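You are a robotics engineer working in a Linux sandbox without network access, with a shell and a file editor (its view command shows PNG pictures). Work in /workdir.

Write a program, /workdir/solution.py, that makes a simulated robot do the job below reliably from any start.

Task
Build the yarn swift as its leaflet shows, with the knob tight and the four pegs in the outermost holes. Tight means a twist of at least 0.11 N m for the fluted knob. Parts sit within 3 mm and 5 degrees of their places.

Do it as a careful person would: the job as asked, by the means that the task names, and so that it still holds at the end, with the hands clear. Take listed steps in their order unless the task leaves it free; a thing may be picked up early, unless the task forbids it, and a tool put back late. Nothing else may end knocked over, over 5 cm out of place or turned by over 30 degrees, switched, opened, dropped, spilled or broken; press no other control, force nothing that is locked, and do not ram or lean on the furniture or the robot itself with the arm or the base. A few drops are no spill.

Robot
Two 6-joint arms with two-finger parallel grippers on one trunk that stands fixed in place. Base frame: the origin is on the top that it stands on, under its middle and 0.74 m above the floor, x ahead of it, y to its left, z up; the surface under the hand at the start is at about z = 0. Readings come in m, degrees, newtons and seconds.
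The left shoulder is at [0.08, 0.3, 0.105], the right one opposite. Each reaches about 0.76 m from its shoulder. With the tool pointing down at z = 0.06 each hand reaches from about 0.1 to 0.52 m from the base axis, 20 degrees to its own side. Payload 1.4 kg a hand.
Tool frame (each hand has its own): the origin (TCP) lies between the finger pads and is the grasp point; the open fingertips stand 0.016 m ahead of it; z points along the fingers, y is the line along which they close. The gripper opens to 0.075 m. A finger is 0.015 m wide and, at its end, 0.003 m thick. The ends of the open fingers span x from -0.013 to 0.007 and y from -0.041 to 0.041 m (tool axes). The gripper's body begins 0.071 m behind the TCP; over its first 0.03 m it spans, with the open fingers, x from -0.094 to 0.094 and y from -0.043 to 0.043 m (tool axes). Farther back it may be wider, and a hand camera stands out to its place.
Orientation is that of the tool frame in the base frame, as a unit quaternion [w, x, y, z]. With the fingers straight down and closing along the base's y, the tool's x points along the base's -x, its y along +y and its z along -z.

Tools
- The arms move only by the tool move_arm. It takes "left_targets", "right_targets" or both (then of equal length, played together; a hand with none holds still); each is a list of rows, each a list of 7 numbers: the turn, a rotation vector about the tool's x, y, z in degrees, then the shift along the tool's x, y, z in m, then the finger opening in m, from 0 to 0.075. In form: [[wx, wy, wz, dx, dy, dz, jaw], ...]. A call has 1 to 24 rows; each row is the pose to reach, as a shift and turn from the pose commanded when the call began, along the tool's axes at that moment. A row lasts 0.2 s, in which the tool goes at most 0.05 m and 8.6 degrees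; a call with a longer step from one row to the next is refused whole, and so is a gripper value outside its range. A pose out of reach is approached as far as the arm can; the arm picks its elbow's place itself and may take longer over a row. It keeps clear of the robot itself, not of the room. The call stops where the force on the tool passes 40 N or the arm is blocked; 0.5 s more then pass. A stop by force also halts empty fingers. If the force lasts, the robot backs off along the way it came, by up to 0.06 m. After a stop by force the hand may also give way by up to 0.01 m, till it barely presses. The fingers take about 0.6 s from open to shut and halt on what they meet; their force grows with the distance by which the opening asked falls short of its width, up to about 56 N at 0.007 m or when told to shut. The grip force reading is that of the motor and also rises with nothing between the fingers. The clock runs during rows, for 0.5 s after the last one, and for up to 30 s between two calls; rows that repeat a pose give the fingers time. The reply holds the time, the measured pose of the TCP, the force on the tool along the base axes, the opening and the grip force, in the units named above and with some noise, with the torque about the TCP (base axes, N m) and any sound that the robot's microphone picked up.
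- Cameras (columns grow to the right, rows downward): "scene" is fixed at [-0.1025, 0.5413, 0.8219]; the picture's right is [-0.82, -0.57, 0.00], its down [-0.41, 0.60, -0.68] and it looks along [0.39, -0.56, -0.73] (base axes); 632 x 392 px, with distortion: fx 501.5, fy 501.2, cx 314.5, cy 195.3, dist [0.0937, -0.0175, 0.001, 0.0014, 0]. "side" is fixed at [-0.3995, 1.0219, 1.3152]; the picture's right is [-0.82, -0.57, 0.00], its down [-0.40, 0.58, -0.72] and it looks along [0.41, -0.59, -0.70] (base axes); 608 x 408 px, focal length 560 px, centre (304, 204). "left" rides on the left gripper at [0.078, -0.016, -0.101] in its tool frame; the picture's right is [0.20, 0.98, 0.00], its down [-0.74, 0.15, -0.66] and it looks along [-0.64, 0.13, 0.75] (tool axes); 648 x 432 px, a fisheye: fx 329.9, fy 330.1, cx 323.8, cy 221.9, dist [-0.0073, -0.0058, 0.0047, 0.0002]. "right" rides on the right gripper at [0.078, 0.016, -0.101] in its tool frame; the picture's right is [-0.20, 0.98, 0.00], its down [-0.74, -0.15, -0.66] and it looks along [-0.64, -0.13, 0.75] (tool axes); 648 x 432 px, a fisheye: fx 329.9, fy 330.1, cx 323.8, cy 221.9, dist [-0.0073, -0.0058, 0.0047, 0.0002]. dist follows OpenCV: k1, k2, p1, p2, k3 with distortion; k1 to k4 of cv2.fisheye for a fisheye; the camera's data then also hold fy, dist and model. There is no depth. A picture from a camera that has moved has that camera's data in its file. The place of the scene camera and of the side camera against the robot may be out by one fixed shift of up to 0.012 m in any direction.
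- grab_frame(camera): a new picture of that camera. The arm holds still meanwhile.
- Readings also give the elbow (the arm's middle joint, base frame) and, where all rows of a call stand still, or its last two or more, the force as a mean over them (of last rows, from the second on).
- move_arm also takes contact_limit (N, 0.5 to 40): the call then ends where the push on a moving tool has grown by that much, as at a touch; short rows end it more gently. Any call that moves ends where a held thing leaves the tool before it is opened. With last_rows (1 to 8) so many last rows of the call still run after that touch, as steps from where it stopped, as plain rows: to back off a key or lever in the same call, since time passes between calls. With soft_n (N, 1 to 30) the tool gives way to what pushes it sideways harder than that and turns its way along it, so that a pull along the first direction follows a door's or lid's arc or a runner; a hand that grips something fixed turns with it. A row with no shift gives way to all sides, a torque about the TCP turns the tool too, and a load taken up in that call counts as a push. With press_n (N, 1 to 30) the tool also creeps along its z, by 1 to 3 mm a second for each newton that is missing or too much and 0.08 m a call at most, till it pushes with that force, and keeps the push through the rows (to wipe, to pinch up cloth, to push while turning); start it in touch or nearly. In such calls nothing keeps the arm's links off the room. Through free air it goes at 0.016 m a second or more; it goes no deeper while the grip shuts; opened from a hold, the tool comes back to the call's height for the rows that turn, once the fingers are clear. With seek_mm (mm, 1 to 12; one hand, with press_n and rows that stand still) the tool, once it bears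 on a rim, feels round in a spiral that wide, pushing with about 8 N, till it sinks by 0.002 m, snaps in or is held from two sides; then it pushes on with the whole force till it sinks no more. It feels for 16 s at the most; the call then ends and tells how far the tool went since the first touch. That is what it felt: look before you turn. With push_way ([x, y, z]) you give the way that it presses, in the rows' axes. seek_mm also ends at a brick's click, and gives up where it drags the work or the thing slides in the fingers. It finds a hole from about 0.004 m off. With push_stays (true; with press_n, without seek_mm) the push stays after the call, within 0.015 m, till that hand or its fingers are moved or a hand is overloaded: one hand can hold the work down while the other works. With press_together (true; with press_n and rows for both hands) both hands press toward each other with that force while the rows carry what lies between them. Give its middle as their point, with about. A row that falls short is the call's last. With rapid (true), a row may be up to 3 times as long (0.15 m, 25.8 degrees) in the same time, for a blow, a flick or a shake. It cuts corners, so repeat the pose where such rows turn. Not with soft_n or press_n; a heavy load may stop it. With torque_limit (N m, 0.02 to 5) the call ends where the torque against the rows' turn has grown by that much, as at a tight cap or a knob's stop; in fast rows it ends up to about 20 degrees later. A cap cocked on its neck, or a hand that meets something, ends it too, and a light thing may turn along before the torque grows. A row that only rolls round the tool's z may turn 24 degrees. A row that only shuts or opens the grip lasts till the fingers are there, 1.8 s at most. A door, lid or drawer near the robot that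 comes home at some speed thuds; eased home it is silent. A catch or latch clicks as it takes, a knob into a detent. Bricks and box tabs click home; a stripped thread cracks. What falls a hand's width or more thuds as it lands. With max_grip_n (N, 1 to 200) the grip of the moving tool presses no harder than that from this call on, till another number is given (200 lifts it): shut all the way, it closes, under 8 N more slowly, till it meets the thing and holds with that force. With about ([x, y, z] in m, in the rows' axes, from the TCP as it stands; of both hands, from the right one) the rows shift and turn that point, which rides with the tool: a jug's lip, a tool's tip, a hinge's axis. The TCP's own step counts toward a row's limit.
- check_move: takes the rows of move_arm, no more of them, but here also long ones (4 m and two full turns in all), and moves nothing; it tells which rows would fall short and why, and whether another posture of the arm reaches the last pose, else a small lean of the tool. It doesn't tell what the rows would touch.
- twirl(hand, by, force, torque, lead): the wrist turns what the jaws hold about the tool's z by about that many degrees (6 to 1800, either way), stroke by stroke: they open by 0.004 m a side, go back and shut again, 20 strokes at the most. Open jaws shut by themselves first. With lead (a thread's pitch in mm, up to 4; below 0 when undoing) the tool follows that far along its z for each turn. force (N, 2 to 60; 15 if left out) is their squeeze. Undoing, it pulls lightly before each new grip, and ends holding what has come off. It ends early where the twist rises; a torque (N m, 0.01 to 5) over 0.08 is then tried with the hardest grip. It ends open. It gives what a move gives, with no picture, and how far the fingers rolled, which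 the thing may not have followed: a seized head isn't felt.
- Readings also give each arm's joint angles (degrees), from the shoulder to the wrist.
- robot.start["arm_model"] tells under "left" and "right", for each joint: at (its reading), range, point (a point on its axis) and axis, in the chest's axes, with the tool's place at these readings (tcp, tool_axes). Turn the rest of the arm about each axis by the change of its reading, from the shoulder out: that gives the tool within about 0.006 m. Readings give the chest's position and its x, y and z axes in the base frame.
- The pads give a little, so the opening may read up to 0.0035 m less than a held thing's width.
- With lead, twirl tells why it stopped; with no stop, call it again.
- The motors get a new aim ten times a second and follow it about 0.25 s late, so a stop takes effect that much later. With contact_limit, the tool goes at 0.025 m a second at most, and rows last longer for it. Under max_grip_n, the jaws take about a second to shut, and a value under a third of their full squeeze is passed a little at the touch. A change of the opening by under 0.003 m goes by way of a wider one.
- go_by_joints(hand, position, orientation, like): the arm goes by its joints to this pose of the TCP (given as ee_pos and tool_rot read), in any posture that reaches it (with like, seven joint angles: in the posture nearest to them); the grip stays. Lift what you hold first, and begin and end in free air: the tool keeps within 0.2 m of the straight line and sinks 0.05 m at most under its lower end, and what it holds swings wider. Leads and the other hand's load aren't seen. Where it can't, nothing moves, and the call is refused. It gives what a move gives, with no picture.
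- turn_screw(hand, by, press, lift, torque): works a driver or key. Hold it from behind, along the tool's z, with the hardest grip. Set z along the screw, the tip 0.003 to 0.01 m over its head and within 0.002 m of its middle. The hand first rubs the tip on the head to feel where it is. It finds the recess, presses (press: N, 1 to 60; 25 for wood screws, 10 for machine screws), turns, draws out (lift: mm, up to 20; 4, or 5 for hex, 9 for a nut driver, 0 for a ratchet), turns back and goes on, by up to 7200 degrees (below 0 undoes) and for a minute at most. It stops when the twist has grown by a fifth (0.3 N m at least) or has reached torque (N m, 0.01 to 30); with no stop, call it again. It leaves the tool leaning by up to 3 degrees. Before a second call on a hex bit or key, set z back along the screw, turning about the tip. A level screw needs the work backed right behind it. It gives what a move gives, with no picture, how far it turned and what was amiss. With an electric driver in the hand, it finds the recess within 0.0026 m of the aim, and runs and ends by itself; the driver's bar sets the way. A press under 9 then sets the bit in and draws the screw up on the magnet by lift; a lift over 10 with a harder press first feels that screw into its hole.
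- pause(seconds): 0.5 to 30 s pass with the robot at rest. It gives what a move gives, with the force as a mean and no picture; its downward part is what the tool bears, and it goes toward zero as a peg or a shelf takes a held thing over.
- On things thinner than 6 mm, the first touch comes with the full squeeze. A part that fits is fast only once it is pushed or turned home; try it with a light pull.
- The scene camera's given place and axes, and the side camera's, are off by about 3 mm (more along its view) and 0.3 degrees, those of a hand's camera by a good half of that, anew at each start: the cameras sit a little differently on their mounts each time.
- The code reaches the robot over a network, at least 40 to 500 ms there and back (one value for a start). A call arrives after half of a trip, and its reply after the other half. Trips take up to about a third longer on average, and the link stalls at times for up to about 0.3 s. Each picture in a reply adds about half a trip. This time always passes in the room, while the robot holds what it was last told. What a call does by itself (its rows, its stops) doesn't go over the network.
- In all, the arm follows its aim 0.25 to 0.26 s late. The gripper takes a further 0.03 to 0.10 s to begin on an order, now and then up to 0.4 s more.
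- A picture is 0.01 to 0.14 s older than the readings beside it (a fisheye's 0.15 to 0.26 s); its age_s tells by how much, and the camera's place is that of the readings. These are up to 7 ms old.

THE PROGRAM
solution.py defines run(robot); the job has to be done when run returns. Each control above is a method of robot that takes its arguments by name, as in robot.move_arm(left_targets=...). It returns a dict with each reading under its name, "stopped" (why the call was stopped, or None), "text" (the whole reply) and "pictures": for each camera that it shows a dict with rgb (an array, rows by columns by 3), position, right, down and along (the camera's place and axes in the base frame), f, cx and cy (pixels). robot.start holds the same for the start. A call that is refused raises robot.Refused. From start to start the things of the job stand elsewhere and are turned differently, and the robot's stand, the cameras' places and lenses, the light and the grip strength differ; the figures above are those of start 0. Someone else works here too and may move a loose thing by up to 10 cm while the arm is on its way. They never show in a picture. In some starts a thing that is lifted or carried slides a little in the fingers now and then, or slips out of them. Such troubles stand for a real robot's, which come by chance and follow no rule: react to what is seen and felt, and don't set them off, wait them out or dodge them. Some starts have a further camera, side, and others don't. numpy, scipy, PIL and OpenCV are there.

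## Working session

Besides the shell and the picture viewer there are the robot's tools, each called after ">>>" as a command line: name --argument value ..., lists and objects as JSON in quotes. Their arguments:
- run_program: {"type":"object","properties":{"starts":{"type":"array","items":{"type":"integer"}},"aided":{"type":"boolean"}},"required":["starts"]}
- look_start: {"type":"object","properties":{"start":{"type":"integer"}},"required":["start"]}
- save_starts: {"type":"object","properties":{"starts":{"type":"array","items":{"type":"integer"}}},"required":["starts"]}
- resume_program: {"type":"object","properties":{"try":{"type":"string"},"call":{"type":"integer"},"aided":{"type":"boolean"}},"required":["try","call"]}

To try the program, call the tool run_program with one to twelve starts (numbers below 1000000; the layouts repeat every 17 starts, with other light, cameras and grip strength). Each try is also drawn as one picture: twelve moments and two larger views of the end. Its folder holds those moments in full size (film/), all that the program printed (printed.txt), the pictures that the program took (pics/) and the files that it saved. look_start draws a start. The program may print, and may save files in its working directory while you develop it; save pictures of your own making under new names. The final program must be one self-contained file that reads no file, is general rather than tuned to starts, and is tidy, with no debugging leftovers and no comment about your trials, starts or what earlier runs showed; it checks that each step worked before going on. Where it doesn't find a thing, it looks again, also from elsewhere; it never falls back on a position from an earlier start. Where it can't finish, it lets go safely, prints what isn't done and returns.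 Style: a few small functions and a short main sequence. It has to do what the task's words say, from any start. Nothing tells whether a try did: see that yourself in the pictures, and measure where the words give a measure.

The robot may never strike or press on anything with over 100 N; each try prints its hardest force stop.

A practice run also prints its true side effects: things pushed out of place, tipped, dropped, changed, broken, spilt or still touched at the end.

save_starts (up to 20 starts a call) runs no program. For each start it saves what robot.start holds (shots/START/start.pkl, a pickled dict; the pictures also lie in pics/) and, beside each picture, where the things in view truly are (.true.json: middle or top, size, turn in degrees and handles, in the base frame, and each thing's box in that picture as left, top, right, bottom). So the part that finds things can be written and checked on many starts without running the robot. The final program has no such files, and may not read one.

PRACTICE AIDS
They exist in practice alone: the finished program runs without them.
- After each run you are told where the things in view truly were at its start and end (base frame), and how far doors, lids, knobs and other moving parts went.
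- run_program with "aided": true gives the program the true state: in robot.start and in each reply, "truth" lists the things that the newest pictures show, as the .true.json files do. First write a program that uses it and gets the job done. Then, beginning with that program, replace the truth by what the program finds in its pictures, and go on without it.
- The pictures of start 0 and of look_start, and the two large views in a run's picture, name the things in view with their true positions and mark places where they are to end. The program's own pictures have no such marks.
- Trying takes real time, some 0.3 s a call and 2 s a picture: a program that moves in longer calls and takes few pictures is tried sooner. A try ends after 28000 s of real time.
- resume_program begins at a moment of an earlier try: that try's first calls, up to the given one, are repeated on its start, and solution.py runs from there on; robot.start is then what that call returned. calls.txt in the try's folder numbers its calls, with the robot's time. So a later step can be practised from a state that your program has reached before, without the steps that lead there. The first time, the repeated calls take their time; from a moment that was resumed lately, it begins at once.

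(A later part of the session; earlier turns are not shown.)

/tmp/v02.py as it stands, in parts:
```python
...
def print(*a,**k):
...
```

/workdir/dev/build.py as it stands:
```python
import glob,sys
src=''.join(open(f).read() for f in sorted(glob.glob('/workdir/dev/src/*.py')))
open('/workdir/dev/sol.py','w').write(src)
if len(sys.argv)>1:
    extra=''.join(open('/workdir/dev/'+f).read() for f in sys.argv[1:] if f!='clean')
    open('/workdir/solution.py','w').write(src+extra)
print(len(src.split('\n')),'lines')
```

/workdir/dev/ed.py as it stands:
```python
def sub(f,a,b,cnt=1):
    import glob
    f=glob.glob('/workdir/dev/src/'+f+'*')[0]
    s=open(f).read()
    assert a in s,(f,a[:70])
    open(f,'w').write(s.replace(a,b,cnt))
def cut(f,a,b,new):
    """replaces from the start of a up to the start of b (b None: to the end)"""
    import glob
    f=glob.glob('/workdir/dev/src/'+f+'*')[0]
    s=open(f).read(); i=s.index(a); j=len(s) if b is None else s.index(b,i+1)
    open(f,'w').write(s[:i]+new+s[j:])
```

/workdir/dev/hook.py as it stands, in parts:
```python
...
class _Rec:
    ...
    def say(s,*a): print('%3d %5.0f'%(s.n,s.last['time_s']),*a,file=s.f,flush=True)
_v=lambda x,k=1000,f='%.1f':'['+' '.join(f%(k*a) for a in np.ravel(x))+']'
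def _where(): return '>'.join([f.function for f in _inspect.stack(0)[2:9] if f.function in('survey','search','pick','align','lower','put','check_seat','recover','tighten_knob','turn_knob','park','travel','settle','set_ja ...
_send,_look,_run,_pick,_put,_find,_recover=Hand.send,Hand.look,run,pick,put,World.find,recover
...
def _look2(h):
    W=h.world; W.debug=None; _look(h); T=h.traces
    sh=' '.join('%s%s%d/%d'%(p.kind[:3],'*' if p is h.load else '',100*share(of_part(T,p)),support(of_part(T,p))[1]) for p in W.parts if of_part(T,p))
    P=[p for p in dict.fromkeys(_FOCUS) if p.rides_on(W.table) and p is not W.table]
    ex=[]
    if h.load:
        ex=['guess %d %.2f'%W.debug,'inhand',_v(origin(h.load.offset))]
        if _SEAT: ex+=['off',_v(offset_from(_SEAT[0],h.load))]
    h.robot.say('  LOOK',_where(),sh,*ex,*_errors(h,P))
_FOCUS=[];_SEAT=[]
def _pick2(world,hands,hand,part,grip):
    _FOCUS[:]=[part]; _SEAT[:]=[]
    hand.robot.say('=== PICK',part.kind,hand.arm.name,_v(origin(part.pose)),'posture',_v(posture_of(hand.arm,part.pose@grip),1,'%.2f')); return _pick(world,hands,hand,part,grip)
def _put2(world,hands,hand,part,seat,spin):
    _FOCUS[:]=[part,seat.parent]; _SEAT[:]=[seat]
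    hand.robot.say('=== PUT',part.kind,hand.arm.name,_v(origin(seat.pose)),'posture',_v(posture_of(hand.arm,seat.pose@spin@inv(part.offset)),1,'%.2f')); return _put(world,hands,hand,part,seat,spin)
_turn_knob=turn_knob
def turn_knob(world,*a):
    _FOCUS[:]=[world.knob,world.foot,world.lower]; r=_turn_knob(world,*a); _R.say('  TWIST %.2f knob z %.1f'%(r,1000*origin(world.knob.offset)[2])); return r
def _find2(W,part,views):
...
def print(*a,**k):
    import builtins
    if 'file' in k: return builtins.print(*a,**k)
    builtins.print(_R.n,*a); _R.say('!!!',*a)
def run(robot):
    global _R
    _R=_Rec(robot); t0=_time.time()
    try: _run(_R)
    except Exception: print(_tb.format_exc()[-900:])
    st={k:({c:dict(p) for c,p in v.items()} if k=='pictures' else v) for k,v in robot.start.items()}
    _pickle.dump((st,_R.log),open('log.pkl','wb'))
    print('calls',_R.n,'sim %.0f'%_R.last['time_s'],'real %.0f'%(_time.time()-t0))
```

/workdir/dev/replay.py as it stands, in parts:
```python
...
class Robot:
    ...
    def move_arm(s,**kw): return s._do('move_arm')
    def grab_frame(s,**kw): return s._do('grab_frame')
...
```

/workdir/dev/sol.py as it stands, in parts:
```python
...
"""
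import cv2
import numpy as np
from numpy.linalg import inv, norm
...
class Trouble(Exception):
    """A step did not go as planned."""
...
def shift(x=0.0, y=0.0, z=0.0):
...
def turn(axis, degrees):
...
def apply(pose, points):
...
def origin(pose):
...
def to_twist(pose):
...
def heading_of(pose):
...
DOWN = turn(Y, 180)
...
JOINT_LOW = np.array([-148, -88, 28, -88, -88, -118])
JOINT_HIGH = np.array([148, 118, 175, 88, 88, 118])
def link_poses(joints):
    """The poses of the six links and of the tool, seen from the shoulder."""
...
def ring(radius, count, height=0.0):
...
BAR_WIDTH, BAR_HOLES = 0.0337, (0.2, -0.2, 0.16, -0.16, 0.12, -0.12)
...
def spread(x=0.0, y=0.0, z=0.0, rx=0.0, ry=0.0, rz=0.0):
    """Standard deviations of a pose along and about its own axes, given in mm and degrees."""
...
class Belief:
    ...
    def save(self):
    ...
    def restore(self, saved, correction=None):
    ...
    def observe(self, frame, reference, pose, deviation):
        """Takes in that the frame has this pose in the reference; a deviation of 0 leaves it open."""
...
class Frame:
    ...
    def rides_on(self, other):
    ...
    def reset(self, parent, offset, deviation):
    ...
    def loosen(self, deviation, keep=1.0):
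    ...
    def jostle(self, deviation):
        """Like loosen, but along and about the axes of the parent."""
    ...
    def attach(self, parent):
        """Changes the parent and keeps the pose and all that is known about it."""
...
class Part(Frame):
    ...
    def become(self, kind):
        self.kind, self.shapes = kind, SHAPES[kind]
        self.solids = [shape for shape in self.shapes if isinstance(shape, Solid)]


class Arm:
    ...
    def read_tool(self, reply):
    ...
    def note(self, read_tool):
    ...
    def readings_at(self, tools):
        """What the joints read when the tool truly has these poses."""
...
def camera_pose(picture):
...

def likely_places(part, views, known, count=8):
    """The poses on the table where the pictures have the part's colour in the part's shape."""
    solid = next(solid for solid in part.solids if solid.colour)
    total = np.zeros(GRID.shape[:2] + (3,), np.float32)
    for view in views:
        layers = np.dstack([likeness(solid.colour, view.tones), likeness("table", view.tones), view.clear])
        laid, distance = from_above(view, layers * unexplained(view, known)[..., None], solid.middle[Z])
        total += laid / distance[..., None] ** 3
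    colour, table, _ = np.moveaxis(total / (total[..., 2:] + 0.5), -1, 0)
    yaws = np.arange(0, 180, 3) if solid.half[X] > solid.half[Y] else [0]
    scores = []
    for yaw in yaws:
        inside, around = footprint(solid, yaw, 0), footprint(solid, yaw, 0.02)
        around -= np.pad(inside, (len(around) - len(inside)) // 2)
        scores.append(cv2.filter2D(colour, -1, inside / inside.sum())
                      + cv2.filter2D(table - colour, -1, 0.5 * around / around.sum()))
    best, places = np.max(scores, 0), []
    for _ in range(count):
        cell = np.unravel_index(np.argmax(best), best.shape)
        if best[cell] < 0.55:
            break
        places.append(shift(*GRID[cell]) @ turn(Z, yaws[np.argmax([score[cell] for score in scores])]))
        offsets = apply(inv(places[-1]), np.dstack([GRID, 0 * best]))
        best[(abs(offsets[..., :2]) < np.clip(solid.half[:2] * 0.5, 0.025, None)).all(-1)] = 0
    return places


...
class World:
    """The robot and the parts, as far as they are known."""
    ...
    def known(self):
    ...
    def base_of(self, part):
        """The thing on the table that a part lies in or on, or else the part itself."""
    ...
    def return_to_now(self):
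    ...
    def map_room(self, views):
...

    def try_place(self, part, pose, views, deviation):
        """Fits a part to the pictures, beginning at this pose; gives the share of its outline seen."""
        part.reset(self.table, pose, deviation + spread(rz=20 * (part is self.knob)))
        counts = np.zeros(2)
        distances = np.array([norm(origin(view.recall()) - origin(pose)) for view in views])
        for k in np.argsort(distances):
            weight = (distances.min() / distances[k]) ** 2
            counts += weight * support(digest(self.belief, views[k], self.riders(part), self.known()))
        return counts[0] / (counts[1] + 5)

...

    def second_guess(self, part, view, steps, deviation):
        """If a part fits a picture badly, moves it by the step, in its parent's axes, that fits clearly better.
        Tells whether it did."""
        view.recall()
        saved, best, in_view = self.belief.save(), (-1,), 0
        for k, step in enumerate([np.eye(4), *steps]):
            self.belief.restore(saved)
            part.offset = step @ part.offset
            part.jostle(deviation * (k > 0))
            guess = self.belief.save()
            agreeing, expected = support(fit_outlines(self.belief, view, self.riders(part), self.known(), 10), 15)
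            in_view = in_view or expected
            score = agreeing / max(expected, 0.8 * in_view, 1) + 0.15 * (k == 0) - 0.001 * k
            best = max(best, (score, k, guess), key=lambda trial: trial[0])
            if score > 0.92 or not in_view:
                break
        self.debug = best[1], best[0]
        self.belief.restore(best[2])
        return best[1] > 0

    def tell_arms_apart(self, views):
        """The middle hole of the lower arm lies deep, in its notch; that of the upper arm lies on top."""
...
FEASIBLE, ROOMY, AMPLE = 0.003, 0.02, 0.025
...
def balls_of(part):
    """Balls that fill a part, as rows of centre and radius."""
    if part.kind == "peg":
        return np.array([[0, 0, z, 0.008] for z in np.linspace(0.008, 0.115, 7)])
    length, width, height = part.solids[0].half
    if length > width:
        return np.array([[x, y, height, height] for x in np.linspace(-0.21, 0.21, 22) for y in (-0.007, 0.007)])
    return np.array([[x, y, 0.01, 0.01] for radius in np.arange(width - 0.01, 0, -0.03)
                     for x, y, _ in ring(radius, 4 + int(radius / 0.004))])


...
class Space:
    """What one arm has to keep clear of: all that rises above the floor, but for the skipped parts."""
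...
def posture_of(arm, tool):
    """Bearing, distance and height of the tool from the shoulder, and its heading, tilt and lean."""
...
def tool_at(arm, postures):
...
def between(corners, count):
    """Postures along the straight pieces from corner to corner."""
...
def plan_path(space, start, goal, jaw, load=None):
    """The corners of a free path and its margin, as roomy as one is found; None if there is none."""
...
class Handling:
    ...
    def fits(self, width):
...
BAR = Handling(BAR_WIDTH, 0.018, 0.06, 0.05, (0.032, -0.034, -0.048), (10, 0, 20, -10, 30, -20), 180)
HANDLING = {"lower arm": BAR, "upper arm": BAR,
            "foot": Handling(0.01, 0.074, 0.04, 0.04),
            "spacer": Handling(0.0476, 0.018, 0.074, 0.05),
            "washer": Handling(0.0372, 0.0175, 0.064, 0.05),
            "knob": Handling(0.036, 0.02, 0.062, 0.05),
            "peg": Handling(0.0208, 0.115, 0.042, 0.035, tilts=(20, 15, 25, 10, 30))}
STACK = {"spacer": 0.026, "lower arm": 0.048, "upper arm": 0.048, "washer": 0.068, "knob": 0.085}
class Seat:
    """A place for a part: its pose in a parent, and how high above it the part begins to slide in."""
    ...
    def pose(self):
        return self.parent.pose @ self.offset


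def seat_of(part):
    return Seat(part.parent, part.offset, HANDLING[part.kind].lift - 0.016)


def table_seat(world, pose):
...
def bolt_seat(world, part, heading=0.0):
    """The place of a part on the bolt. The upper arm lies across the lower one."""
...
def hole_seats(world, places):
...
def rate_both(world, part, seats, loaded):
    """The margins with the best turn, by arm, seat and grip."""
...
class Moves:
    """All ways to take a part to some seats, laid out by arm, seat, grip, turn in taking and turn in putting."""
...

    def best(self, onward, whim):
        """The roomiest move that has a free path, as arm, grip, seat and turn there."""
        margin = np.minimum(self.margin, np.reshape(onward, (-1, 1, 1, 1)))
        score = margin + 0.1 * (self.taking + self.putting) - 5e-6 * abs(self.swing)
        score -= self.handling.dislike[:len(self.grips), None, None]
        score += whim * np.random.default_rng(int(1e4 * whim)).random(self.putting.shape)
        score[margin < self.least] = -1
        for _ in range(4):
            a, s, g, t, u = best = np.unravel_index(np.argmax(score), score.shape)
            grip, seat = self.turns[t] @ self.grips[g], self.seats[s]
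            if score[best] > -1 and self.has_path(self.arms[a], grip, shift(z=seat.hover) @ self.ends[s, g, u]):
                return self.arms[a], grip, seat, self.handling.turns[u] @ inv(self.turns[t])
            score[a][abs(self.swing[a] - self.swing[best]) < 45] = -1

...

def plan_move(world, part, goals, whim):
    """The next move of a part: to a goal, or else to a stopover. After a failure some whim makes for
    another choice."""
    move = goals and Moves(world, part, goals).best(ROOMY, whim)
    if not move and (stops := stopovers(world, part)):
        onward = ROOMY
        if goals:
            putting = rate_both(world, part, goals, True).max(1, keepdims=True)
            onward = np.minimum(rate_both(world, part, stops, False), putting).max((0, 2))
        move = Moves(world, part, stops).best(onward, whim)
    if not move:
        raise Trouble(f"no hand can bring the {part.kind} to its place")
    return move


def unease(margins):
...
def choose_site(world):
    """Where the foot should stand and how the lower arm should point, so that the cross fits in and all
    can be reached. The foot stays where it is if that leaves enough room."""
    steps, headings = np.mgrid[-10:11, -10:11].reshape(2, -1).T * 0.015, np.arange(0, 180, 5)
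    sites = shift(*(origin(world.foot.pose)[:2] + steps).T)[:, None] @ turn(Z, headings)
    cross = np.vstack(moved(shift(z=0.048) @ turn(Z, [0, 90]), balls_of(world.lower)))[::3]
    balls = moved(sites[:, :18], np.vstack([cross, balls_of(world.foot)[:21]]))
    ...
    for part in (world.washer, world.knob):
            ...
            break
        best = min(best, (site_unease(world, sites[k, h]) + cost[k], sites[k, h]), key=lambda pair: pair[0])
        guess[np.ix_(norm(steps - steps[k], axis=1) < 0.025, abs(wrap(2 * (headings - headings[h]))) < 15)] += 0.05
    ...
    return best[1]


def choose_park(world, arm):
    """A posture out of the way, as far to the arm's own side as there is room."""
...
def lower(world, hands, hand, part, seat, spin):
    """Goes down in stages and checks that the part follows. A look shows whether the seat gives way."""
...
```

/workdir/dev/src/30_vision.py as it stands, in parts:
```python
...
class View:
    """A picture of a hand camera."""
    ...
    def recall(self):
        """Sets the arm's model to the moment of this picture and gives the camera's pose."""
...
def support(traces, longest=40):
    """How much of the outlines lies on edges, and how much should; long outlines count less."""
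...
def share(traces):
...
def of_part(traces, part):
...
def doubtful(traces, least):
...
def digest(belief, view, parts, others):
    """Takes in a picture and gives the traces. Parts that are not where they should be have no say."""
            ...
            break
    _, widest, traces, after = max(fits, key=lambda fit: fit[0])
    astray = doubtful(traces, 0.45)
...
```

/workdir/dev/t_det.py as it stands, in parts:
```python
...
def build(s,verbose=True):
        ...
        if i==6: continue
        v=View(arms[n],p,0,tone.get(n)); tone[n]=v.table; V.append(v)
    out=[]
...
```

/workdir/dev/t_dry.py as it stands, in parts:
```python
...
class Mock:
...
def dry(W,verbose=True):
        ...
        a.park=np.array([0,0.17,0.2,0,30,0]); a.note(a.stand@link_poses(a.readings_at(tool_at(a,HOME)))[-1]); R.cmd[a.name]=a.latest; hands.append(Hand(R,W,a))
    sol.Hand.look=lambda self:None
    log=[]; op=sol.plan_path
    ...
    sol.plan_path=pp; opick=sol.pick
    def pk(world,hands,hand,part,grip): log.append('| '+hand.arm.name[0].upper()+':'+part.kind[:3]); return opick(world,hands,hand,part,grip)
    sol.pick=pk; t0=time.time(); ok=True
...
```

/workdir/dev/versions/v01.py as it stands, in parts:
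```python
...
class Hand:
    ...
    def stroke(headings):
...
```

```bash
cd /workdir/dev; cp -r src /tmp/src_ctx7; cat > src/60_motion.py <<'E'


# ---------------------------------------------------------------- moving an arm

SLIDES = sorted(((depth, pitch) for depth in (0, 0.003, 0.006, 0.01, -0.004) for pitch in range(-16, 17, 4)),
                key=lambda slide: np.hypot(1000 * slide[0], slide[1]))
BOB = shift(z=np.array([0.003, 0.003, 0, 0]))


class Hand:
    """Moves one arm. Goals are true poses of the tool; the commands make up for its errors and its lag."""

    def __init__(self, robot, world, arm):
        self.robot, self.world, self.arm, self.partner = robot, world, arm, None
        self.command, self.bias = arm.joints, np.zeros(6)
        self.jaw = self.width = 0.075
        self.view, self.traces, self.parked, self.knocks = None, [], False, 0

    @property
    def pose(self):
        return self.arm.tool.pose

    @property
    def load(self):
        return next((part for part in self.world.parts if part.parent is self.arm.tool), None)

    def send(self, joints, **options):
        """One call with a row for each set of joint angles. Gives the reason if it ended early."""
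        steps = inv(link_poses(self.command)[-1]) @ link_poses(joints)[-1]
        rows = [[*np.roll(to_twist(step), 3).tolist(), self.jaw] for step in steps]
        reply = self.robot.move_arm(**{self.arm.name + "_targets": rows}, **options)
        self.arm.note(self.arm.read_tool(reply))
        self.width, self.parked = reply[self.arm.name + "_gripper_width"], False
        stopped = reply["stopped"] or next((key for key in reply if "out of reach" in key), "")
        self.knocks += "force" in stopped or "blocked" in stopped
        self.command = self.arm.joints if stopped else joints[-1]
        return stopped

    def aims(self, tools):
        joints = self.arm.readings_at(tools) + self.bias
        if np.isnan(joints).any():
            raise Trouble(f"a pose is out of the {self.arm.name} arm's reach")
        return np.clip(joints, JOINT_LOW - 1, JOINT_HIGH + 1)

    def follow(self, tools, pace=1.0, **options):
        """Goes through poses that lie close together. Gives the reason if it ended early."""
        joints = np.vstack([self.command, self.aims(tools)])
        poses = link_poses(joints)[-1]
        steps = np.array([to_twist(step) for step in inv(poses[:-1]) @ poses[1:]])
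        effort = np.maximum(norm(steps[:, :3], axis=1) / 0.035, norm(steps[:, 3:], axis=1) / 7) / pace
        gone = np.r_[0, np.cumsum(effort + 1e-9)]
        stops = np.r_[np.linspace(0, gone[-1], int(gone[-1]) + 2)[1:], gone[-1], gone[-1]]
        rows = np.stack([np.interp(stops, gone, angles) for angles in joints.T], 1)
        for call in np.array_split(rows, (len(rows) + 23) // 24):
            if stopped := self.send(call, **options):
                return stopped

    def pass_by(self, postures, pace=1.0):
        corners = np.vstack([posture_of(self.arm, self.pose), postures])
        if stopped := self.follow(tool_at(self.arm, between(corners, 20)), pace):
            raise Trouble(f"the {self.arm.name} arm was stopped ({stopped})")

    def glide(self, goal, pace=0.4):
        self.pass_by(posture_of(self.arm, goal), pace)

    def settle(self, goal, tolerance, tip=(0, 0, 0)):
        """Goes straight to a pose and works off the lag till the tip, a point that rides with the tool, is there.
        Small bobs free the joints of their friction."""
        self.glide(goal)
        for k in range(6):
            if norm((apply(self.pose, [tip]) - apply(goal, [tip])) * [1, 1, 0.5]) < tolerance:
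                break
            lag = np.clip(self.arm.readings_at(goal) - self.arm.joints, -1.5, 1.5) * (k > 0)
            self.bias = np.clip(self.bias + lag - 0.6 * np.clip(lag, -0.3, 0.3), -3, 3)
            if stopped := self.send(self.aims(BOB @ goal)):
                raise Trouble(f"the {self.arm.name} arm was stopped ({stopped})")

    def rise(self, height):
        """Goes straight up by this much, or as far as the arm reaches."""
        tools = shift(z=np.linspace(0, height, 20)) @ self.pose
        joints = self.arm.readings_at(tools)
        reached = np.cumprod(((joints > JOINT_LOW - 1) & (joints < JOINT_HIGH + 1)).all(1)) > 0
        if reached.any():
            self.follow(tools[reached], 0.4)

    def pass_to(self, goal, jaw=None):
        """Goes to a pose by a free path."""
        part, load = self.load, None
        if part is None:
            self.jaw, self.bias = self.jaw if jaw is None else jaw, np.zeros(6)
        else:
            load = moved(part.offset, balls_of(part))
        space = Space(self.world, self.arm, [part] if part else [])
        path = plan_path(space, self.pose, goal, self.width if part else self.jaw, load)
        if path is None:
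            raise Trouble(f"the {self.arm.name} arm finds no free path")
        corners, margin = path
        self.pass_by(corners, (0.6 if part else 1) * margin / ROOMY)

    def park(self):
        if not self.parked:
            self.arm.park = choose_park(self.world, self.arm)
            self.pass_to(tool_at(self.arm, self.arm.park))
            self.parked = True

    def travel(self, goal, jaw=None):
        """Goes to a pose, after the other hand has made way."""
        self.partner.park()
        self.pass_to(goal, jaw)

    def set_jaw(self, jaw):
        self.jaw = jaw
        self.send(np.tile(self.command, (3, 1)))

    def snap(self):
        picture = self.robot.grab_frame(camera=self.arm.name)["pictures"][self.arm.name]
        self.view = View(self.arm, picture, self.width, self.view and self.view.table)
        return self.view

    def look(self):
        """Takes in a new picture. The part in the hand may have slid; a peg is light and does so only on the way."""
        world, before, view = self.world, self.view, self.snap()
        if part := self.load:
            part.jostle(spread(0.05, 0.03, 0.05, 0.05, 0.15, 0.05))
            if part.kind != "peg" or norm(origin(view.read_tool - before.read_tool)) > 0.02:
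                slides = [shift(*-depth * self.pose[Z, :3]) @ turn(Y, pitch) for depth, pitch in SLIDES]
                world.second_guess(part, view, slides, spread(1.5, 0.3, 1.5, 0.7, 2, 0.7))
        self.traces = digest(world.belief, view, world.known(), world.known())

    def saw(self, part, least=0.45):
        """Whether the last picture showed the part where it is thought to be, as far as it was in view."""
        return part not in doubtful(self.traces, least)


# ---------------------------------------------------------------- looking for the parts

HOME = np.array([0, 0.17, 0.21, 0, 20, 0])
SURVEY = np.array([[-5, 0.17, 0.21, -15, 20, 0], [-30, 0.17, 0.168, 15, 3, 0], [-55, 0.17, 0.21, 15, 20, 0],
                   [-80, 0.17, 0.168, -15, 3, 0], [0, 0.17, 0.168, 15, 3, 0], [0, 0.17, 0.21, 45, 20, 0]])


def mirrored(arm, postures):
    return postures * [arm.side, 1, 1, arm.side, 1, arm.side]


def survey(world, hands):
    """Draws both hands up and in, looks over the table with each, and finds the parts and the walls."""
    for hand in hands:
        bearing, distance = posture_of(hand.arm, hand.pose)[:2]
        hand.jaw = 0.0
        hand.pass_by([[bearing, distance - 0.04, 0.19, 0, 20, 0], HOME + [bearing, 0, 0, 0, 0, 0], HOME])
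    views = []
    for hand in hands:
        for posture in mirrored(hand.arm, SURVEY):
            hand.pass_by(posture)
            views.append(hand.snap())
        hand.pass_by(HOME)
    missing = [part for part in world.parts[:7] if not world.find(part, views)]
    for part in missing:
        world.map_room(views)
        search(hands[0], part, views, origin(world.foot.pose))
    world.tell_arms_apart(views)
    world.map_room(views)


def search(hand, part, views, place):
    """Takes further pictures, first of this place and then all around, till the part is found."""
    world, both = hand.world, [hand, hand.partner]
    both.sort(key=lambda each: norm(origin(each.arm.stand) - place))
    for hand in [each for each in both if each.load] or both:
        bearing, distance = posture_of(hand.arm, shift(*place))[:2]
        near = [[bearing + aside, np.clip(distance - 0.1, 0.17, 0.36), 0.17, 0, 12, 0] for aside in (0, 25, -25)]
        around = [[bearing, 0.25, 0.2, 0, 20, 0] for bearing in (0, -35, 35, -70, 70)]
        for tool in tool_at(hand.arm, near + around):
            if Space(world, hand.arm, [hand.load] if hand.load else []).margin(tool[None], hand.width)[0] > 0.01:
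                hand.travel(tool)
                hand.look()
                views.append(hand.view)
                if world.find(part, views):
                    return
    raise Trouble(f"the {part.kind} is not to be found")


def expect_play(world, base, tilt):
    """Allows for what a thing on the table may have moved since the last look. The arms on the bolt may
    have spun, and lie level unless they are pressed."""
    base.loosen(spread(2, 2, 0, 0, 0, 1))
    for bar, height, spin in ((world.lower, STACK["lower arm"], 2), (world.upper, 0, 1)):
        if base is world.foot and bar.rides_on(base):
            level = shift(z=height) @ turn(Z, heading_of(bar.offset))
            bar.reset(bar.parent, level, spread(0.2, 0.2, 0.1, tilt, tilt, spin))


def catch_up(hand, base):
    """If the last picture does not show a thing on the table as it was, finds out where it is now."""
    world, riders = hand.world, [trace for trace in hand.traces if trace.part.rides_on(base)]
    lost = share(riders) < 0.75 and not hand.saw(base, 0.75 if "arm" in base.kind else 0.45)
    lost = lost and not world.find(base, [hand.view])
    cross = base is world.foot and world.lower.rides_on(base)
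    if lost:
        search(hand, base, [hand.view], origin(base.pose))
    if cross and not (hand.saw(world.lower) and hand.saw(world.upper)):
        spins = turn(Z, sorted(range(-180, 180, 6), key=abs))
        world.second_guess(world.lower, hand.view, spins, spread(0.3, 0.3, 0.1, 0.5, 0.5, 3))
    if lost:
        raise Trouble(f"the {base.kind} had to be looked for")


def watch(hand, part, tilt=0.1):
    """Looks at a part that should lie still, and at the part in the hand. Gives up the step if one is astray."""
    world = hand.world
    if part is world.table:
        hand.look()
    else:
        base, before = world.base_of(part), part.pose
        expect_play(world, base, tilt)
        hand.look()
        catch_up(hand, base)
        change = to_twist(inv(before) @ part.pose)
        if norm(change[:3]) > 0.02 or abs(change[5]) > 6 and part.kind.endswith("arm"):
            raise Trouble(f"the {part.kind} is not where it was")
    if (load := hand.load) and not (HANDLING[load.kind].fits(hand.width) and hand.saw(load)):
        raise Trouble(f"the {load.kind} does not lie well in the hand")
E
cat > src/70_job.py <<'E'


# ---------------------------------------------------------------- taking and putting

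RUB = shift(*ring(0.003, 5)[[0, 2, 4, 1, 3, 0]].T) @ turn(Z, [2, -2, 2, -2, 2, 0])


def pick(hand, part, grip):
    world, handling, tool = hand.world, HANDLING[part.kind], hand.arm.tool
    hand.travel(shift(z=handling.lift) @ part.pose @ grip, handling.opening)
    for height, tolerance in ((0.025, 0.003), (0, 0.001)):
        watch(hand, part)
        hand.settle(shift(z=height) @ part.pose @ grip, tolerance)
    hand.set_jaw(0.0)
    if not handling.fits(hand.width):
        raise Trouble(f"the grip on the {part.kind} is {1000 * hand.width:.0f} mm wide")
    raised = shift(z=handling.lift) @ part.pose @ grip
    part.attach(tool)
    part.jostle(spread(0.7, 2, 0.5, 1, 1, 2))
    part.loosen(spread(rz=15 * (part is world.knob)))
    world.belief.observe(tool, part, grip, spread(0, 0.3, 0, 0.5 * (part.kind != "peg"), 0, 0.5 * (handling is BAR)))
    hand.settle(raised, 0.004)
    watch(hand, world.table)


def tool_above(part, seat, height):
    """The pose of the tool that holds a part this high above a seat."""
    return shift(z=height) @ seat.pose @ inv(part.offset)


def offset_from(seat, part):
    return origin(inv(seat.pose) @ part.pose)


def align(hand, part, seat, tolerance):
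    """Looks and corrects, till the part is just above the entry of its seat."""
    for k in range(5):
        watch(hand, seat.parent)
        miss = norm(offset_from(seat, part)[:2])
        above = 0.006 if miss < 0.01 else 0.012
        hand.settle(tool_above(part, seat, seat.entry + above), tolerance, origin(part.offset))
        if k and miss < 0.001 + 2 * tolerance:
            return
    raise Trouble(f"the {part.kind} does not come in line with its place")


def slide_down(hand, part, seat):
    """Lowers a part stroke by stroke. Where it catches, the hand rubs it about."""
    height, catches = offset_from(seat, part)[Z], 0
    while catches < 5:
        before, aim = height, height - 0.014 if height > 0.017 else -0.003
        hand.glide(tool_above(part, seat, aim), 0.25)
        watch(hand, seat.parent, tilt=0.5)
        height = offset_from(seat, part)[Z]
        if aim < 0 and height < 0.0035:
            return
        if height > before - 0.004:
            hand.follow(tool_above(part, seat.moved(RUB), aim), 0.15)
            height, catches = offset_from(seat, part)[Z], catches + 1
    raise Trouble(f"the {part.kind} does not go down")


def plug_in(hand, peg, seat):
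    """Sets a peg in its hole. If it stands on the rim instead, the touch shows how far off the aim was."""
    aim = seat
    for _ in range(3):
        align(hand, peg, aim, 0.0005)
        hand.glide(tool_above(peg, aim, 0.006), 0.25)
        watch(hand, seat.parent, tilt=2)
        if offset_from(seat, peg)[Z] < 0.011:
            hand.glide(shift(z=-0.008) @ hand.pose, 0.25)
            watch(hand, seat.parent, tilt=2)
            if offset_from(seat, peg)[Z] < 0.0055:
                return
        hand.world.belief.observe(peg, seat.parent, seat.offset @ shift(z=seat.entry), spread(z=0.5))
        aim = aim.moved(shift(*np.clip(-0.6 * offset_from(seat, peg)[:2], -0.002, 0.002)))
        hand.rise(0.025)
    raise Trouble("the peg does not find its hole")


def put(hand, part, seat):
    hand.travel(tool_above(part, seat, seat.hover))
    if part.kind == "peg":
        plug_in(hand, part, seat)
    else:
        align(hand, part, seat, 0.003 if seat.parent is hand.world.table else 0.001)
        slide_down(hand, part, seat)
    hand.glide(hand.pose)
    hand.set_jaw(HANDLING[part.kind].opening)
    part.attach(seat.parent)
    hand.bias = np.zeros(6)
    hand.rise(seat.hover)
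    check_seat(hand, part, seat)


def check_seat(hand, part, seat):
    """Sees that a part which was let go sits in its place."""
    world, on_table = hand.world, seat.parent is hand.world.table
    if not on_table:
        expect_play(world, world.base_of(part), 0.1)
    part.reset(seat.parent, seat.offset, world.LYING if on_table else spread(0.5, 0.5, 3, 1.5, 1.5, 3))
    hand.look()
    miss = to_twist(inv(seat.offset) @ part.offset)
    if not hand.saw(part, 0.3) or miss[Z] > 0.003 or norm(miss[3:5]) > 6:
        raise Trouble(f"the {part.kind} does not sit in its place")
    if not on_table:
        world.belief.observe(part, seat.parent, seat.offset, spread(0.3, 0.3, 0.3, 1, 1))


def recover(hand, part, top):
    """After a failed step the hand rises to this height; if it has lost the part, it looks for it."""
    held = hand.load is part and HANDLING[part.kind].fits(hand.width)
    dropped = hand.load is part and not held
    if dropped:
        part.reset(None, part.pose, spread())
    if not held:
        hand.set_jaw(HANDLING[part.kind].opening)
    if top > origin(hand.pose)[Z]:
        hand.rise(top - origin(hand.pose)[Z])
    expect_play(hand.world, hand.world.foot, 0.1)
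    if dropped:
        search(hand, part, [], origin(part.pose))


def bring(world, hands, part, goals):
    """Takes a part to one of these seats, by way of a stopover if need be; with no seats, puts it down."""
    failures = in_this_grip = 0
    for _ in range(20):
        arm, grip, seat, spin = plan_move(world, part, goals if in_this_grip < 4 else [], failures)
        hand = hands[world.arms.index(arm)]
        taking = hand.load is not part
        start = seat_of(part) if taking else seat.moved(spin)
        top = origin(start.pose @ grip)[Z] + start.hover + 0.01
        try:
            if taking:
                pick(hand, part, grip)
            else:
                put(hand, part, start)
                if seat in goals or not goals:
                    return
        except Trouble as trouble:
            print(f"Trying again, because {trouble}.")
            failures, in_this_grip = failures + 1, in_this_grip + 1
            recover(hand, part, top)
        in_this_grip *= hand.load is part
        if failures > 10 or hand.knocks > 2:
            break
    raise Trouble(f"the {part.kind} could not be put in its place")


# ---------------------------------------------------------------- the steps of the leaflet

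def lay_lower_arm(world, hands):
    site = choose_site(world)
    if norm(origin(site) - origin(world.foot.pose)) > 0.01:
        bring(world, hands, world.foot, [table_seat(world, site)])
    bring(world, hands, world.lower, [bolt_seat(world, world.lower, heading_of(site))])


def stack(world, hands, part):
    bring(world, hands, part, [bolt_seat(world, part)])


PITCH, KNOB_SEATED, KNOB_OPENING = 0.00125, 0.0775, 0.058
WRIST_GIVE, FIRM_TWIST = 5.7, 0.4  # degrees for each N m, and N m


def plan_stroke(world):
    """The arm, the grip and the headings of the longest roomy stroke that turns the knob clockwise."""
    headings, best = np.arange(360, -360, -5), (0,)
    for arm in world.arms:
        space = Space(world, arm, [world.foot], floor=0.07)
        for tilt in (5, 10, 0, 15, 20, 25):
            grip = shift(z=0.1) @ turn(Y, -tilt) @ DOWN
            tools = shift(*origin(world.foot.pose)) @ turn(Z, headings) @ grip
            margins = np.minimum(space.margin(tools, 0.06), space.margin(shift(z=0.03) @ tools, 0.06))
            for degrees in (180, 120, 60):
                windows = np.lib.stride_tricks.sliding_window_view(margins, degrees // 5 + 1).min(1)
                score = min(windows.max(), 0.012) * (1 + degrees / 180)
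                if score > best[0]:
                    best = score, arm, grip, headings[np.argmax(windows):][:degrees // 5 + 1]
    if best[0] < FEASIBLE:
        raise Trouble("no hand can turn the knob")
    return best[1:]


def turn_knob(hand, grip, headings):
    """One stroke and back. Gives the twist at its end, as told by the lag of the soft wrist."""
    knob = hand.world.knob

    def tools(headings):
        return shift(*origin(knob.pose)[:2]) @ turn(Z, headings) @ grip

    def heading():
        return headings[0] + 20 - (headings[0] + 20 - heading_of(hand.pose @ inv(grip))) % 360

    watch(hand, knob)
    hand.settle(tools(headings[0]), 0.0015)
    hand.set_jaw(0.0)
    if not HANDLING["knob"].fits(hand.width):
        raise Trouble("the knob is not in the hand")
    begin = heading()
    if hand.follow(tools(headings), 0.8, torque_limit=0.2):
        hand.follow(tools([heading() - 5]), 0.3)
    twist, turned = (hand.command - hand.bias - hand.arm.joints)[5] / WRIST_GIVE, heading() - begin
    knob.offset = knob.offset @ turn(Z, turned) @ shift(z=PITCH * turned / 360)
    knob.loosen(spread(0.1, 0.1, 0.5, 0, 0, 10))
    hand.set_jaw(KNOB_OPENING)
    if twist < FIRM_TWIST:
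        hand.follow(tools(np.r_[heading(), headings[headings > heading()][::-1]]))
    return twist


def tighten_knob(world, hands):
    """Turns the knob down stroke by stroke, till it sits on the washer and takes a firm twist."""
    for _ in range(5):
        arm, grip, headings = plan_stroke(world)
        hand = hands[world.arms.index(arm)]
        try:
            hand.travel(shift(*origin(world.knob.pose)[:2], 0.03) @ turn(Z, headings[0]) @ grip, KNOB_OPENING)
            for _ in range(3000 // (headings[0] - headings[-1])):
                if turn_knob(hand, grip, headings) >= FIRM_TWIST:
                    hand.rise(0.03)
                    watch(hand, world.knob)
                    if origin(world.knob.offset)[Z] > KNOB_SEATED + 0.003:
                        raise Trouble("the knob sticks before it is down")
                    return
        except Trouble as trouble:
            print(f"Trying again, because {trouble}.")
            recover(hand, world.knob, 0.13)
    raise Trouble("the knob does not get tight")


def set_pegs(world, hands):
    """Fills the outermost holes, sharing out the pegs so that the moves are roomy."""
    holes, pegs = hole_seats(world, BAR_HOLES[:2]), list(world.pegs)
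    while pegs:
        taking = np.hstack([rate_both(world, peg, [seat_of(peg)], False) for peg in pegs])
        putting = rate_both(world, pegs[0], holes, True)
        direct = np.minimum(taking[:, :, None], putting[:, None]).max((0, 3))
        rows, columns = linear_sum_assignment(unease(np.maximum(direct, 0)))
        k = np.argmax(direct[rows, columns])
        bring(world, hands, pegs.pop(rows[k]), [holes.pop(columns[k])])


def let_go(world, hands):
    """Puts down what a hand still holds and takes both hands away."""
    for hand in sorted(hands, key=lambda hand: hand.load is None):
        try:
            if hand.load:
                bring(world, hands, hand.load, [])
            hand.park()
        except (Trouble, hand.robot.Refused) as trouble:
            print(f"The {hand.arm.name} hand is not clear, because {trouble}.")


def run(robot):
    world = World(robot.start)
    hands = left, right = [Hand(robot, world, arm) for arm in world.arms]
    left.partner, right.partner = right, left
    steps = {"finding the parts": lambda: survey(world, hands),
             "the spacer": lambda: stack(world, hands, world.spacer),
             "the lower arm": lambda: lay_lower_arm(world, hands),
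             "the upper arm": lambda: stack(world, hands, world.upper),
             "the washer": lambda: stack(world, hands, world.washer),
             "the knob": lambda: stack(world, hands, world.knob),
             "tightening the knob": lambda: tighten_knob(world, hands),
             "the pegs": lambda: set_pegs(world, hands)}
    try:
        for name in list(steps):
            steps[name]()
            del steps[name]
        print("The yarn swift is built.")
    except (Trouble, robot.Refused) as trouble:
        print(f"Stopped, because {trouble}. Not done: {', '.join(steps)}.")
    let_go(world, hands)
E
python - <<'E'
from ed import *
sub('50','''        return self.parent.pose @ self.offset

''','''        return self.parent.pose @ self.offset

    def moved(self, step):
        return Seat(self.parent, self.offset @ step, self.entry)

''')
sub('50','''    def best(self, onward, whim):
        """The roomiest move that has a free path, as arm, grip, seat and turn there."""''','''    def best(self, onward, failures):
        """The roomiest move that has a free path, as arm, grip, seat and turn there. After a failure
        some chance makes for another choice."""''')
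sub('50','''        score += whim * np.random.default_rng(int(1e4 * whim)).random(self.putting.shape)
''','''        chances = map(np.random.default_rng(failures).random, score.shape)
        score += 0.001 * min(failures, 3) * sum(np.meshgrid(*chances, indexing="ij", sparse=True))
''')
cut('50','def plan_move','    if not move and','''def plan_move(world, part, goals, failures):
    """The next move of a part: to a goal, or else to a stopover."""
    move = goals and Moves(world, part, goals).best(ROOMY, failures)
''')
sub('50','best(onward, whim)','best(onward, failures)')
sub('40','''def likely_places(part, views, known, count=8):
    """The poses on the table where the pictures have the part's colour in the part's shape."""''','''def likely_places(part, heading, views, known, count=8):
    """The poses on the table, headed about this way, where the pictures have the part's colour in its shape."""''')
sub('40','''    yaws = np.arange(0, 180, 3) if solid.half[X] > solid.half[Y] else [0]
    scores = []''','''    yaws, scores = heading + (np.arange(-90, 90, 3) if part.is_long else np.zeros(1)), []''')
sub('20','''        self.solids = [shape for shape in self.shapes if isinstance(shape, Solid)]
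''','''        self.solids = [shape for shape in self.shapes if isinstance(shape, Solid)]
        self.is_long = self.solids[0].half[X] > self.solids[0].half[Y]
''')
cut('40','    def try_place','    def second_guess','''    def try_place(self, part, pose, views):
        """Fits a part to the pictures, beginning at this pose; gives the share of its outline seen."""
        part.reset(self.table, pose, self.LYING + spread(rz=20 * (part is self.knob)))
        counts = np.zeros(2)
        distances = np.array([norm(origin(view.recall()) - origin(pose)) for view in views])
        for k in np.argsort(distances):
            traces = digest(self.belief, views[k], self.riders(part), self.known())
            counts += (distances.min() / distances[k]) ** 2 * support(of_part(traces, part))
        return counts[0] / (counts[1] + 5)

    def find(self, part, views):
        """Looks for a part on the table in these pictures; tells whether it is there. A long part may seem
        to fit with its holes one place off, so it is also tried shifted along."""
        def try_all(poses):
            for pose in poses:
                if max(trials, key=itemgetter(0))[0] < 0.85:
                    self.belief.restore(without)
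                    trials.append((self.try_place(part, pose, views), part.pose, self.belief.save()))
            return max(trials, key=itemgetter(0))

        heading = heading_of(part.pose)
        last_place = shift(*origin(part.pose)[:2]) @ turn(Z, heading)
        trials = [(0.55, last_place, self.belief.save())]
        part.reset(None, last_place, spread())
        without = self.belief.save()
        best = try_all(likely_places(part, heading, views, self.known()) + [last_place])
        if part.is_long:
            best = try_all(best[1] @ shift(np.array([0.04, -0.04, 0.08, -0.08, 0.02, -0.02, 0.12, -0.12])))
        self.debug = [trial[0] for trial in trials[1:]]
        self.belief.restore(best[2])
        self.return_to_now()
        return best is not trials[0]

''')
sub('40','''key=lambda trial: trial[0])
            if score > 0.92''','''key=itemgetter(0))
            if score > 0.92''')
sub('30','key=lambda fit: fit[0])','key=itemgetter(0))')
sub('50','key=lambda pair: pair[0])','key=itemgetter(0))')
sub('10','import cv2\n','from operator import itemgetter\n\nimport cv2\n')
sub('50','''    length, width, height = part.solids[0].half
    if length > width:''','''    _, width, height = part.solids[0].half
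    if part.is_long:''')
E
python build.py; cat off.py | head -60; cat t_seq.py | head -50
```

```text
1754 lines
import sys,glob,pickle,json,time
sys.path.insert(0,'/workdir/dev')
import numpy as np, cv2
from sol import *
from vis import save,grid,crop
from PIL import Image
np.set_printoptions(precision=4,suppress=True,linewidth=200)
KIND={'swift foot':'foot','thick spacer':'spacer','nylon washer':'washer','lower swift arm':'lower arm','upper swift arm':'upper arm','swift peg':'peg','fluted knob':'knob','peg block':'block'}
def survey_log(s):
    run=glob.glob(f'/workdir/runs/01[78]_start{s}')[0]
    L=pickle.load(open(run+'/log.pkl','rb'))
    start=pickle.load(open(f'/workdir/shots/{s%17}/start.pkl','rb'))
    pics=[(e[1],e[2]['pictures'][e[1]]) for e in L if e[0]!='move' and e[1]!='scene']
    T=[]
    for e in L:
        for t in e[2].get('truth') or []:
            if not any(t['name']==o['name'] and np.hypot(*(np.array(t['centre'])-o['centre'])[:2])<0.005 for o in T): T.append(t)
    return start,pics,T
def true_pose(t):
    k=KIND.get(t['name'])
    return shift(*t['centre'][:2],t['foot_top_z'][0])@turn(Z,t['yaw']+(90 if k=='block' else 0))
def draw(view,rgb,traces,k=2):
    im=cv2.resize(rgb,None,fx=k,fy=k,interpolation=cv2.INTER_CUBIC)
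    im[cv2.resize(view.clear,None,fx=k,fy=k)<0.5]//=2
    for t in traces:
        for u,a,f in zip(t.pixels,t.agrees(),t.found):
            cv2.circle(im,tuple(int(v) for v in np.round(((u+0.5)*k-0.5)*8)),8 if k>1 else 5,(0,255,0) if a else (255,255,0) if f else (255,0,0),-1,cv2.LINE_AA,3)
    return im
"""re-estimates logged peg attempts with the current code"""
from replay import *
import re
m=module('sol.py'); run=glob.glob('/workdir/runs/'+sys.argv[1]+'*')[0]
S=pickle.load(open(run+'/snaps.pkl','rb')); st,log=pickle.load(open(run+'/log.pkl','rb'))
L=[l for l in open(run+'/trace.txt')]
looks=[(int(l.split()[0]),l.split()[3],l) for l in L if ' LOOK ' in l and 'peg*' in l]
W=None
for n,where,line in looks:
    if n not in S: break
    W0,v0,rgb,truth=state(run,n,m); pic=pickle.loads(S[n]); name=pic[1]
    if where=='pick':
        W=W0; W.room=None; print('--- pick',n)
        for p in (W.lower,W.upper): p.offset=m.shift(z=0.048*(p is W.lower))@m.turn(2,m.heading_of(p.offset))
        m.expect_play(W,W.lower)
    arm=[a for a in W.arms if a.name==name][0]; arm.note(arm.read_tool([r for k,kw,r in log[:n] if k=='move_arm'][-1]))
    p=dict(pic[3]); p['rgb']=rgb; H=m.Hand(None,W,arm); H.width=pic[4]; H.snap=lambda:m.View(arm,p,pic[4],pic[5]); peg=H.load
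    seats=m.hole_seats(W,m.BAR_HOLES)+[m.Seat(W.block,m.shift(x,0,0.009),0.015) for x in m.BLOCK_HOLES]
    seat=min(seats,key=lambda s:np.linalg.norm(m.offset_from(s,peg)[:2]))
    def off():
        d=m.origin(peg.pose)-m.origin(seat.pose); f=m.origin(arm.camera.pose)-m.origin(peg.pose); f=f[:2]/np.linalg.norm(f[:2])
        return '[toward cam %4.1f side %4.1f z %4.1f]'%(1000*d[:2]@f,1000*(d[0]*f[1]-d[1]*f[0]),1000*m.offset_from(seat,peg)[2])
    if where!='pick': m.expect_play(W,seat.parent,2 if 'lower' in where else 0.1)
    before=off(); H.look(); after=off(); ex=''
    if 'lower' in where:
        sv=W.belief.save()
        if m.offset_from(seat,peg)[2]>0.011:
            W.belief.observe(peg,seat.parent,seat.offset@m.shift(z=0.015),m.spread(z=0.1)); ex='MISS contact '+off()
        W.belief.restore(sv)
    T=[t for t in truth if 'peg' in t['name'] and 'block' not in t['name']]; c=m.apply(peg.pose,[[0,0,0.0627]])[0]
    t=min(T,key=lambda t:np.linalg.norm(c-t['centre'])) if T else {}
    if where!='pick' or 1: print(n,where[-5:],'g%d %.2f'%W.debug,'len %.1f'%(1000*np.linalg.norm(m.origin(peg.offset))),before if 'lower' in where else '',after if where!='pick' else '',ex,'tilt %.1f/%s'%(np.degrees(np.arccos(min(1,peg.pose[2,2]))),t.get('tilt')),'sh',' '.join('%d'%(100*m.share(m.of_part(H.traces,q))) for q in (peg,seat.parent)))
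    if len(sys.argv)>2 and n in eval(sys.argv[2]):
        im=draw(H.view,rgb,H.traces,2)[:660,320:960].copy(); cv2.putText(im,str(n),(5,20),0,0.7,(255,0,255),2); globals().setdefault('ims',[]).append(im)
        print('   ',[(len(t.points),int(t.agrees().sum())) for t in m.of_part(H.traces,peg)])
        if n==eval(sys.argv[2])[-1]: save('/tmp/s.png',grid(ims,2)); break
```

```bash
cd /workdir/dev; python - <<'E'
from ed import *
sub('40','def second_guess(self, part, view, steps, deviation):','def second_guess(self, part, view, steps, deviation, margin=0.15):')
sub('40','+ 0.15 * (k == 0) - 0.001 * k','+ margin * (k == 0) - 0.001 * k')
sub('40','if score > 0.92 or not in_view:','if score > (0.92 if k else 0.77 + margin) or not in_view:')
sub('60','spread(1.5, 0.3, 1.5, 0.7, 2, 0.7))','spread(1.5, 0.3, 1.5, 0.7, 2, 0.7),\n                                   0.3 if part.kind == "peg" else 0.15)')
sub('40','if score > (0.92 if k else 0.77 + margin) or not in_view:','if score > 0.92 or not in_view:')
s=open('hook.py').read()
s=s.replace("('survey','search','pick','align','lower','put','check_seat','recover','tighten_knob','turn_knob','park','travel','settle','set_jaw','rise')","('survey','search','pick','align','slide_down','plug_in','check_seat','recover','turn_knob','park','travel','settle','set_jaw','rise')")
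s=s.replace("ex=['guess %d %.2f'%W.debug,'inhand',_v(origin(h.load.offset))]","ex=['guess %d %.2f'%W.debug if W.debug else '','inhand',_v(origin(h.load.offset))]")
s=s.replace("def _pick2(world,hands,hand,part,grip):","def _pick2(hand,part,grip):").replace("_pick(world,hands,hand,part,grip)","_pick(hand,part,grip)")
s=s.replace("def _put2(world,hands,hand,part,seat,spin):","def _put2(hand,part,seat):").replace("seat.pose@spin@inv","seat.pose@inv").replace("_put(world,hands,hand,part,seat,spin)","_put(hand,part,seat)")
s=s.replace("""def turn_knob(world,*a):
    _FOCUS[:]=[world.knob,world.foot,world.lower]; r=_turn_knob(world,*a)""","""def turn_knob(hand,*a):
    world=hand.world; _FOCUS[:]=[world.knob,world.foot,world.lower]; r=_turn_knob(hand,*a)""")
s=s.replace("""    builtins.print(_R.n,*a); _R.say('!!!',*a)""","""    _R.say('!!!',*a)
    if a[0].startswith('Trying'): _TRIES.append('%d:%s'%(_R.n,a[0][26:66]))
    else: builtins.print(_R.n,*a)""")
s=s.replace("_FOCUS=[];_SEAT=[]","_FOCUS=[];_SEAT=[];_TRIES=[]")
s=s.replace("    print('calls',_R.n,","    print('retries %d'%len(_TRIES),*_TRIES[:3],'calls',_R.n,")
s=s.replace("        if _SEAT: ex+=['off',_v(offset_from(_SEAT[0],h.load))]","        if _SEAT: ex+=['off',_v(origin(h.load.pose)-origin(_SEAT[0].pose))]")
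open('hook.py','w').write(s)
s=open('t_dry.py').read()
s=s.replace("    sol.Hand.look=lambda self:None","    sol.Hand.look=lambda self:None; hands[0].partner,hands[1].partner=hands[::-1]")
s=s.replace("def pk(world,hands,hand,part,grip):","def pk(hand,part,grip):").replace("opick(world,hands,hand,part,grip)","opick(hand,part,grip)")
open('t_dry.py','w').write(s)
s=open('t_det.py').read()
s=s.replace("        v=View(arms[n],p,0","        arms[n].note(camera_pose(p)@inv(arms[n].mount)); v=View(arms[n],p,0")
open('t_det.py','w').write(s)
E
python build.py; ls /workdir/runs | grep -E "01[78]_"; export OMP_NUM_THREADS=1 OPENBLAS_NUM_THREADS=1; (python t_det.py "range(17,26)" /tmp/r1.png > /tmp/d1.txt 2>&1 & python t_det.py "range(26,34)" /tmp/r2.png > /tmp/d2.txt 2>&1; wait); cat /tmp/d1.txt /tmp/d2.txt
```

```text
1755 lines
017_start17
017_start18
017_start19
017_start20
017_start21
017_start22
018_start23
018_start24
018_start25
018_start26
018_start27
018_start28
018_start29
018_start30
018_start31
018_start32
018_start33
17 foot 88 lower 90 upper 95 block 97 space 71 washe 69 knob 88 (64, 7) -2,1 -3,2 -4,0 -3,2 -3,-1 -3,2 -3,1 [12.4  1.1  0.5]
18 foot 90 lower 93 upper 93 block 96 space 87 washe 82 knob 95 (82, 5) -1,-2 -2,-1 -1,-2 -1,-1 -1,-2 1,-3 -1,-1 [8.7 0.9 0.5]
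19 foot 89 lower 88 upper 81 block 97 space 97 washe 85 knob 97 (10, 86) 0,0 -1,0 -1,1 -1,1 -1,0 -1,0 -1,1 [19.8  1.   0.5]
20 foot 92 lower 83 upper 79 block 98 space 95 washe 91 knob 95 (3, 50) 0,0 -2,-1 1,1 -1,1 -2,1 -1,1 1,2 [30.7  1.1  0.5]
21 foot 95 lower 82 upper 87 block 92 space 98 washe 77 knob 93 (101, 5) 2,0 2,-1 0,-1 2,-1 0,-2 1,-2 0,-2 [22.3  1.2  0.4]
22 foot 89 lower 95 upper 88 block 97 space 96 washe 75 knob 80 (21, 1) -1,1 -1,2 -1,0 -1,2 -1,1 -1,1 -2,1 [9.7 1.1 0.5]
23 foot 96 lower 89 upper 89 block 96 space 91 washe 76 knob 96 (106, 10) -1,2 -4,3 -1,0 -2,3 -3,2 0,2 -3,0 [8.6 1.2 0.5]
24 foot 94 lower 94 upper 96 block 98 space 92 washe 80 knob 95 (75, 2) -2,-1 -2,0 -3,-1 -2,-1 -3,-2 -3,-2 -3,-1 [8.4 1.1 0.4]
25 foot 92 lower 89 upper 94 block 97 space 86 washe 92 knob 96 (77, 8) -2,2 -3,2 -3,2 -2,1 -3,1 -3,1 -4,2 [5.6 1.1 0.4]
26 foot 90 lower 89 upper 94 block 93 space 90 washe 80 knob 93 (76, 7) 0,-2 0,-2 -1,-3 0,-2 0,-2 0,-3 -1,-2 [9.4 1.1 0.5]
27 foot 94 lower 86 upper 83 block 97 space 92 washe 83 knob 96 (2, 78) -4,1 -3,0 -6,1 -5,2 -4,0 -4,1 -4,1 [21.3  1.1  0.5]
28 foot 96 lower 94 upper 95 block 98 space 80 washe 82 knob 94 (70, 8) -1,0 -1,0 0,-1 -1,0 -1,0 0,0 -1,0 [13.   1.4  0.5]
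29 foot 93 lower 84 upper 77 block 96 space 86 washe 82 knob 94 (4, 79) 0,0 -3,-1 0,3 0,1 -2,1 -1,0 -2,1 [34.8  1.1  0.5]
30 foot 89 lower 87 upper 93 block 98 space 76 washe 84 knob 96 (58, 4) 0,-1 -2,0 -2,-1 -1,0 -2,-1 -1,0 -2,0 [11.   1.   0.4]
31 foot 89 lower 90 upper 94 block 97 space 78 washe 89 knob 96 (74, 7) -1,-1 -1,-1 -1,-2 -1,-1 -1,0 -1,-2 -3,-1 [9.1 1.1 0.5]
32 foot 95 lower 89 upper 89 block 97 space 93 washe 81 knob 96 (0, 66) -7,2 -6,3 -9,4 -8,4 -7,2 -6,3 -7,4 [8.3 1.  0.4]
33 foot 85 lower 90 upper 93 block 97 space 93 washe 90 knob 96 (78, 8) 0,-2 1,-2 0,-2 0,-2 0,-3 0,-1 0,-1 [7.4 1.1 0.4]
```

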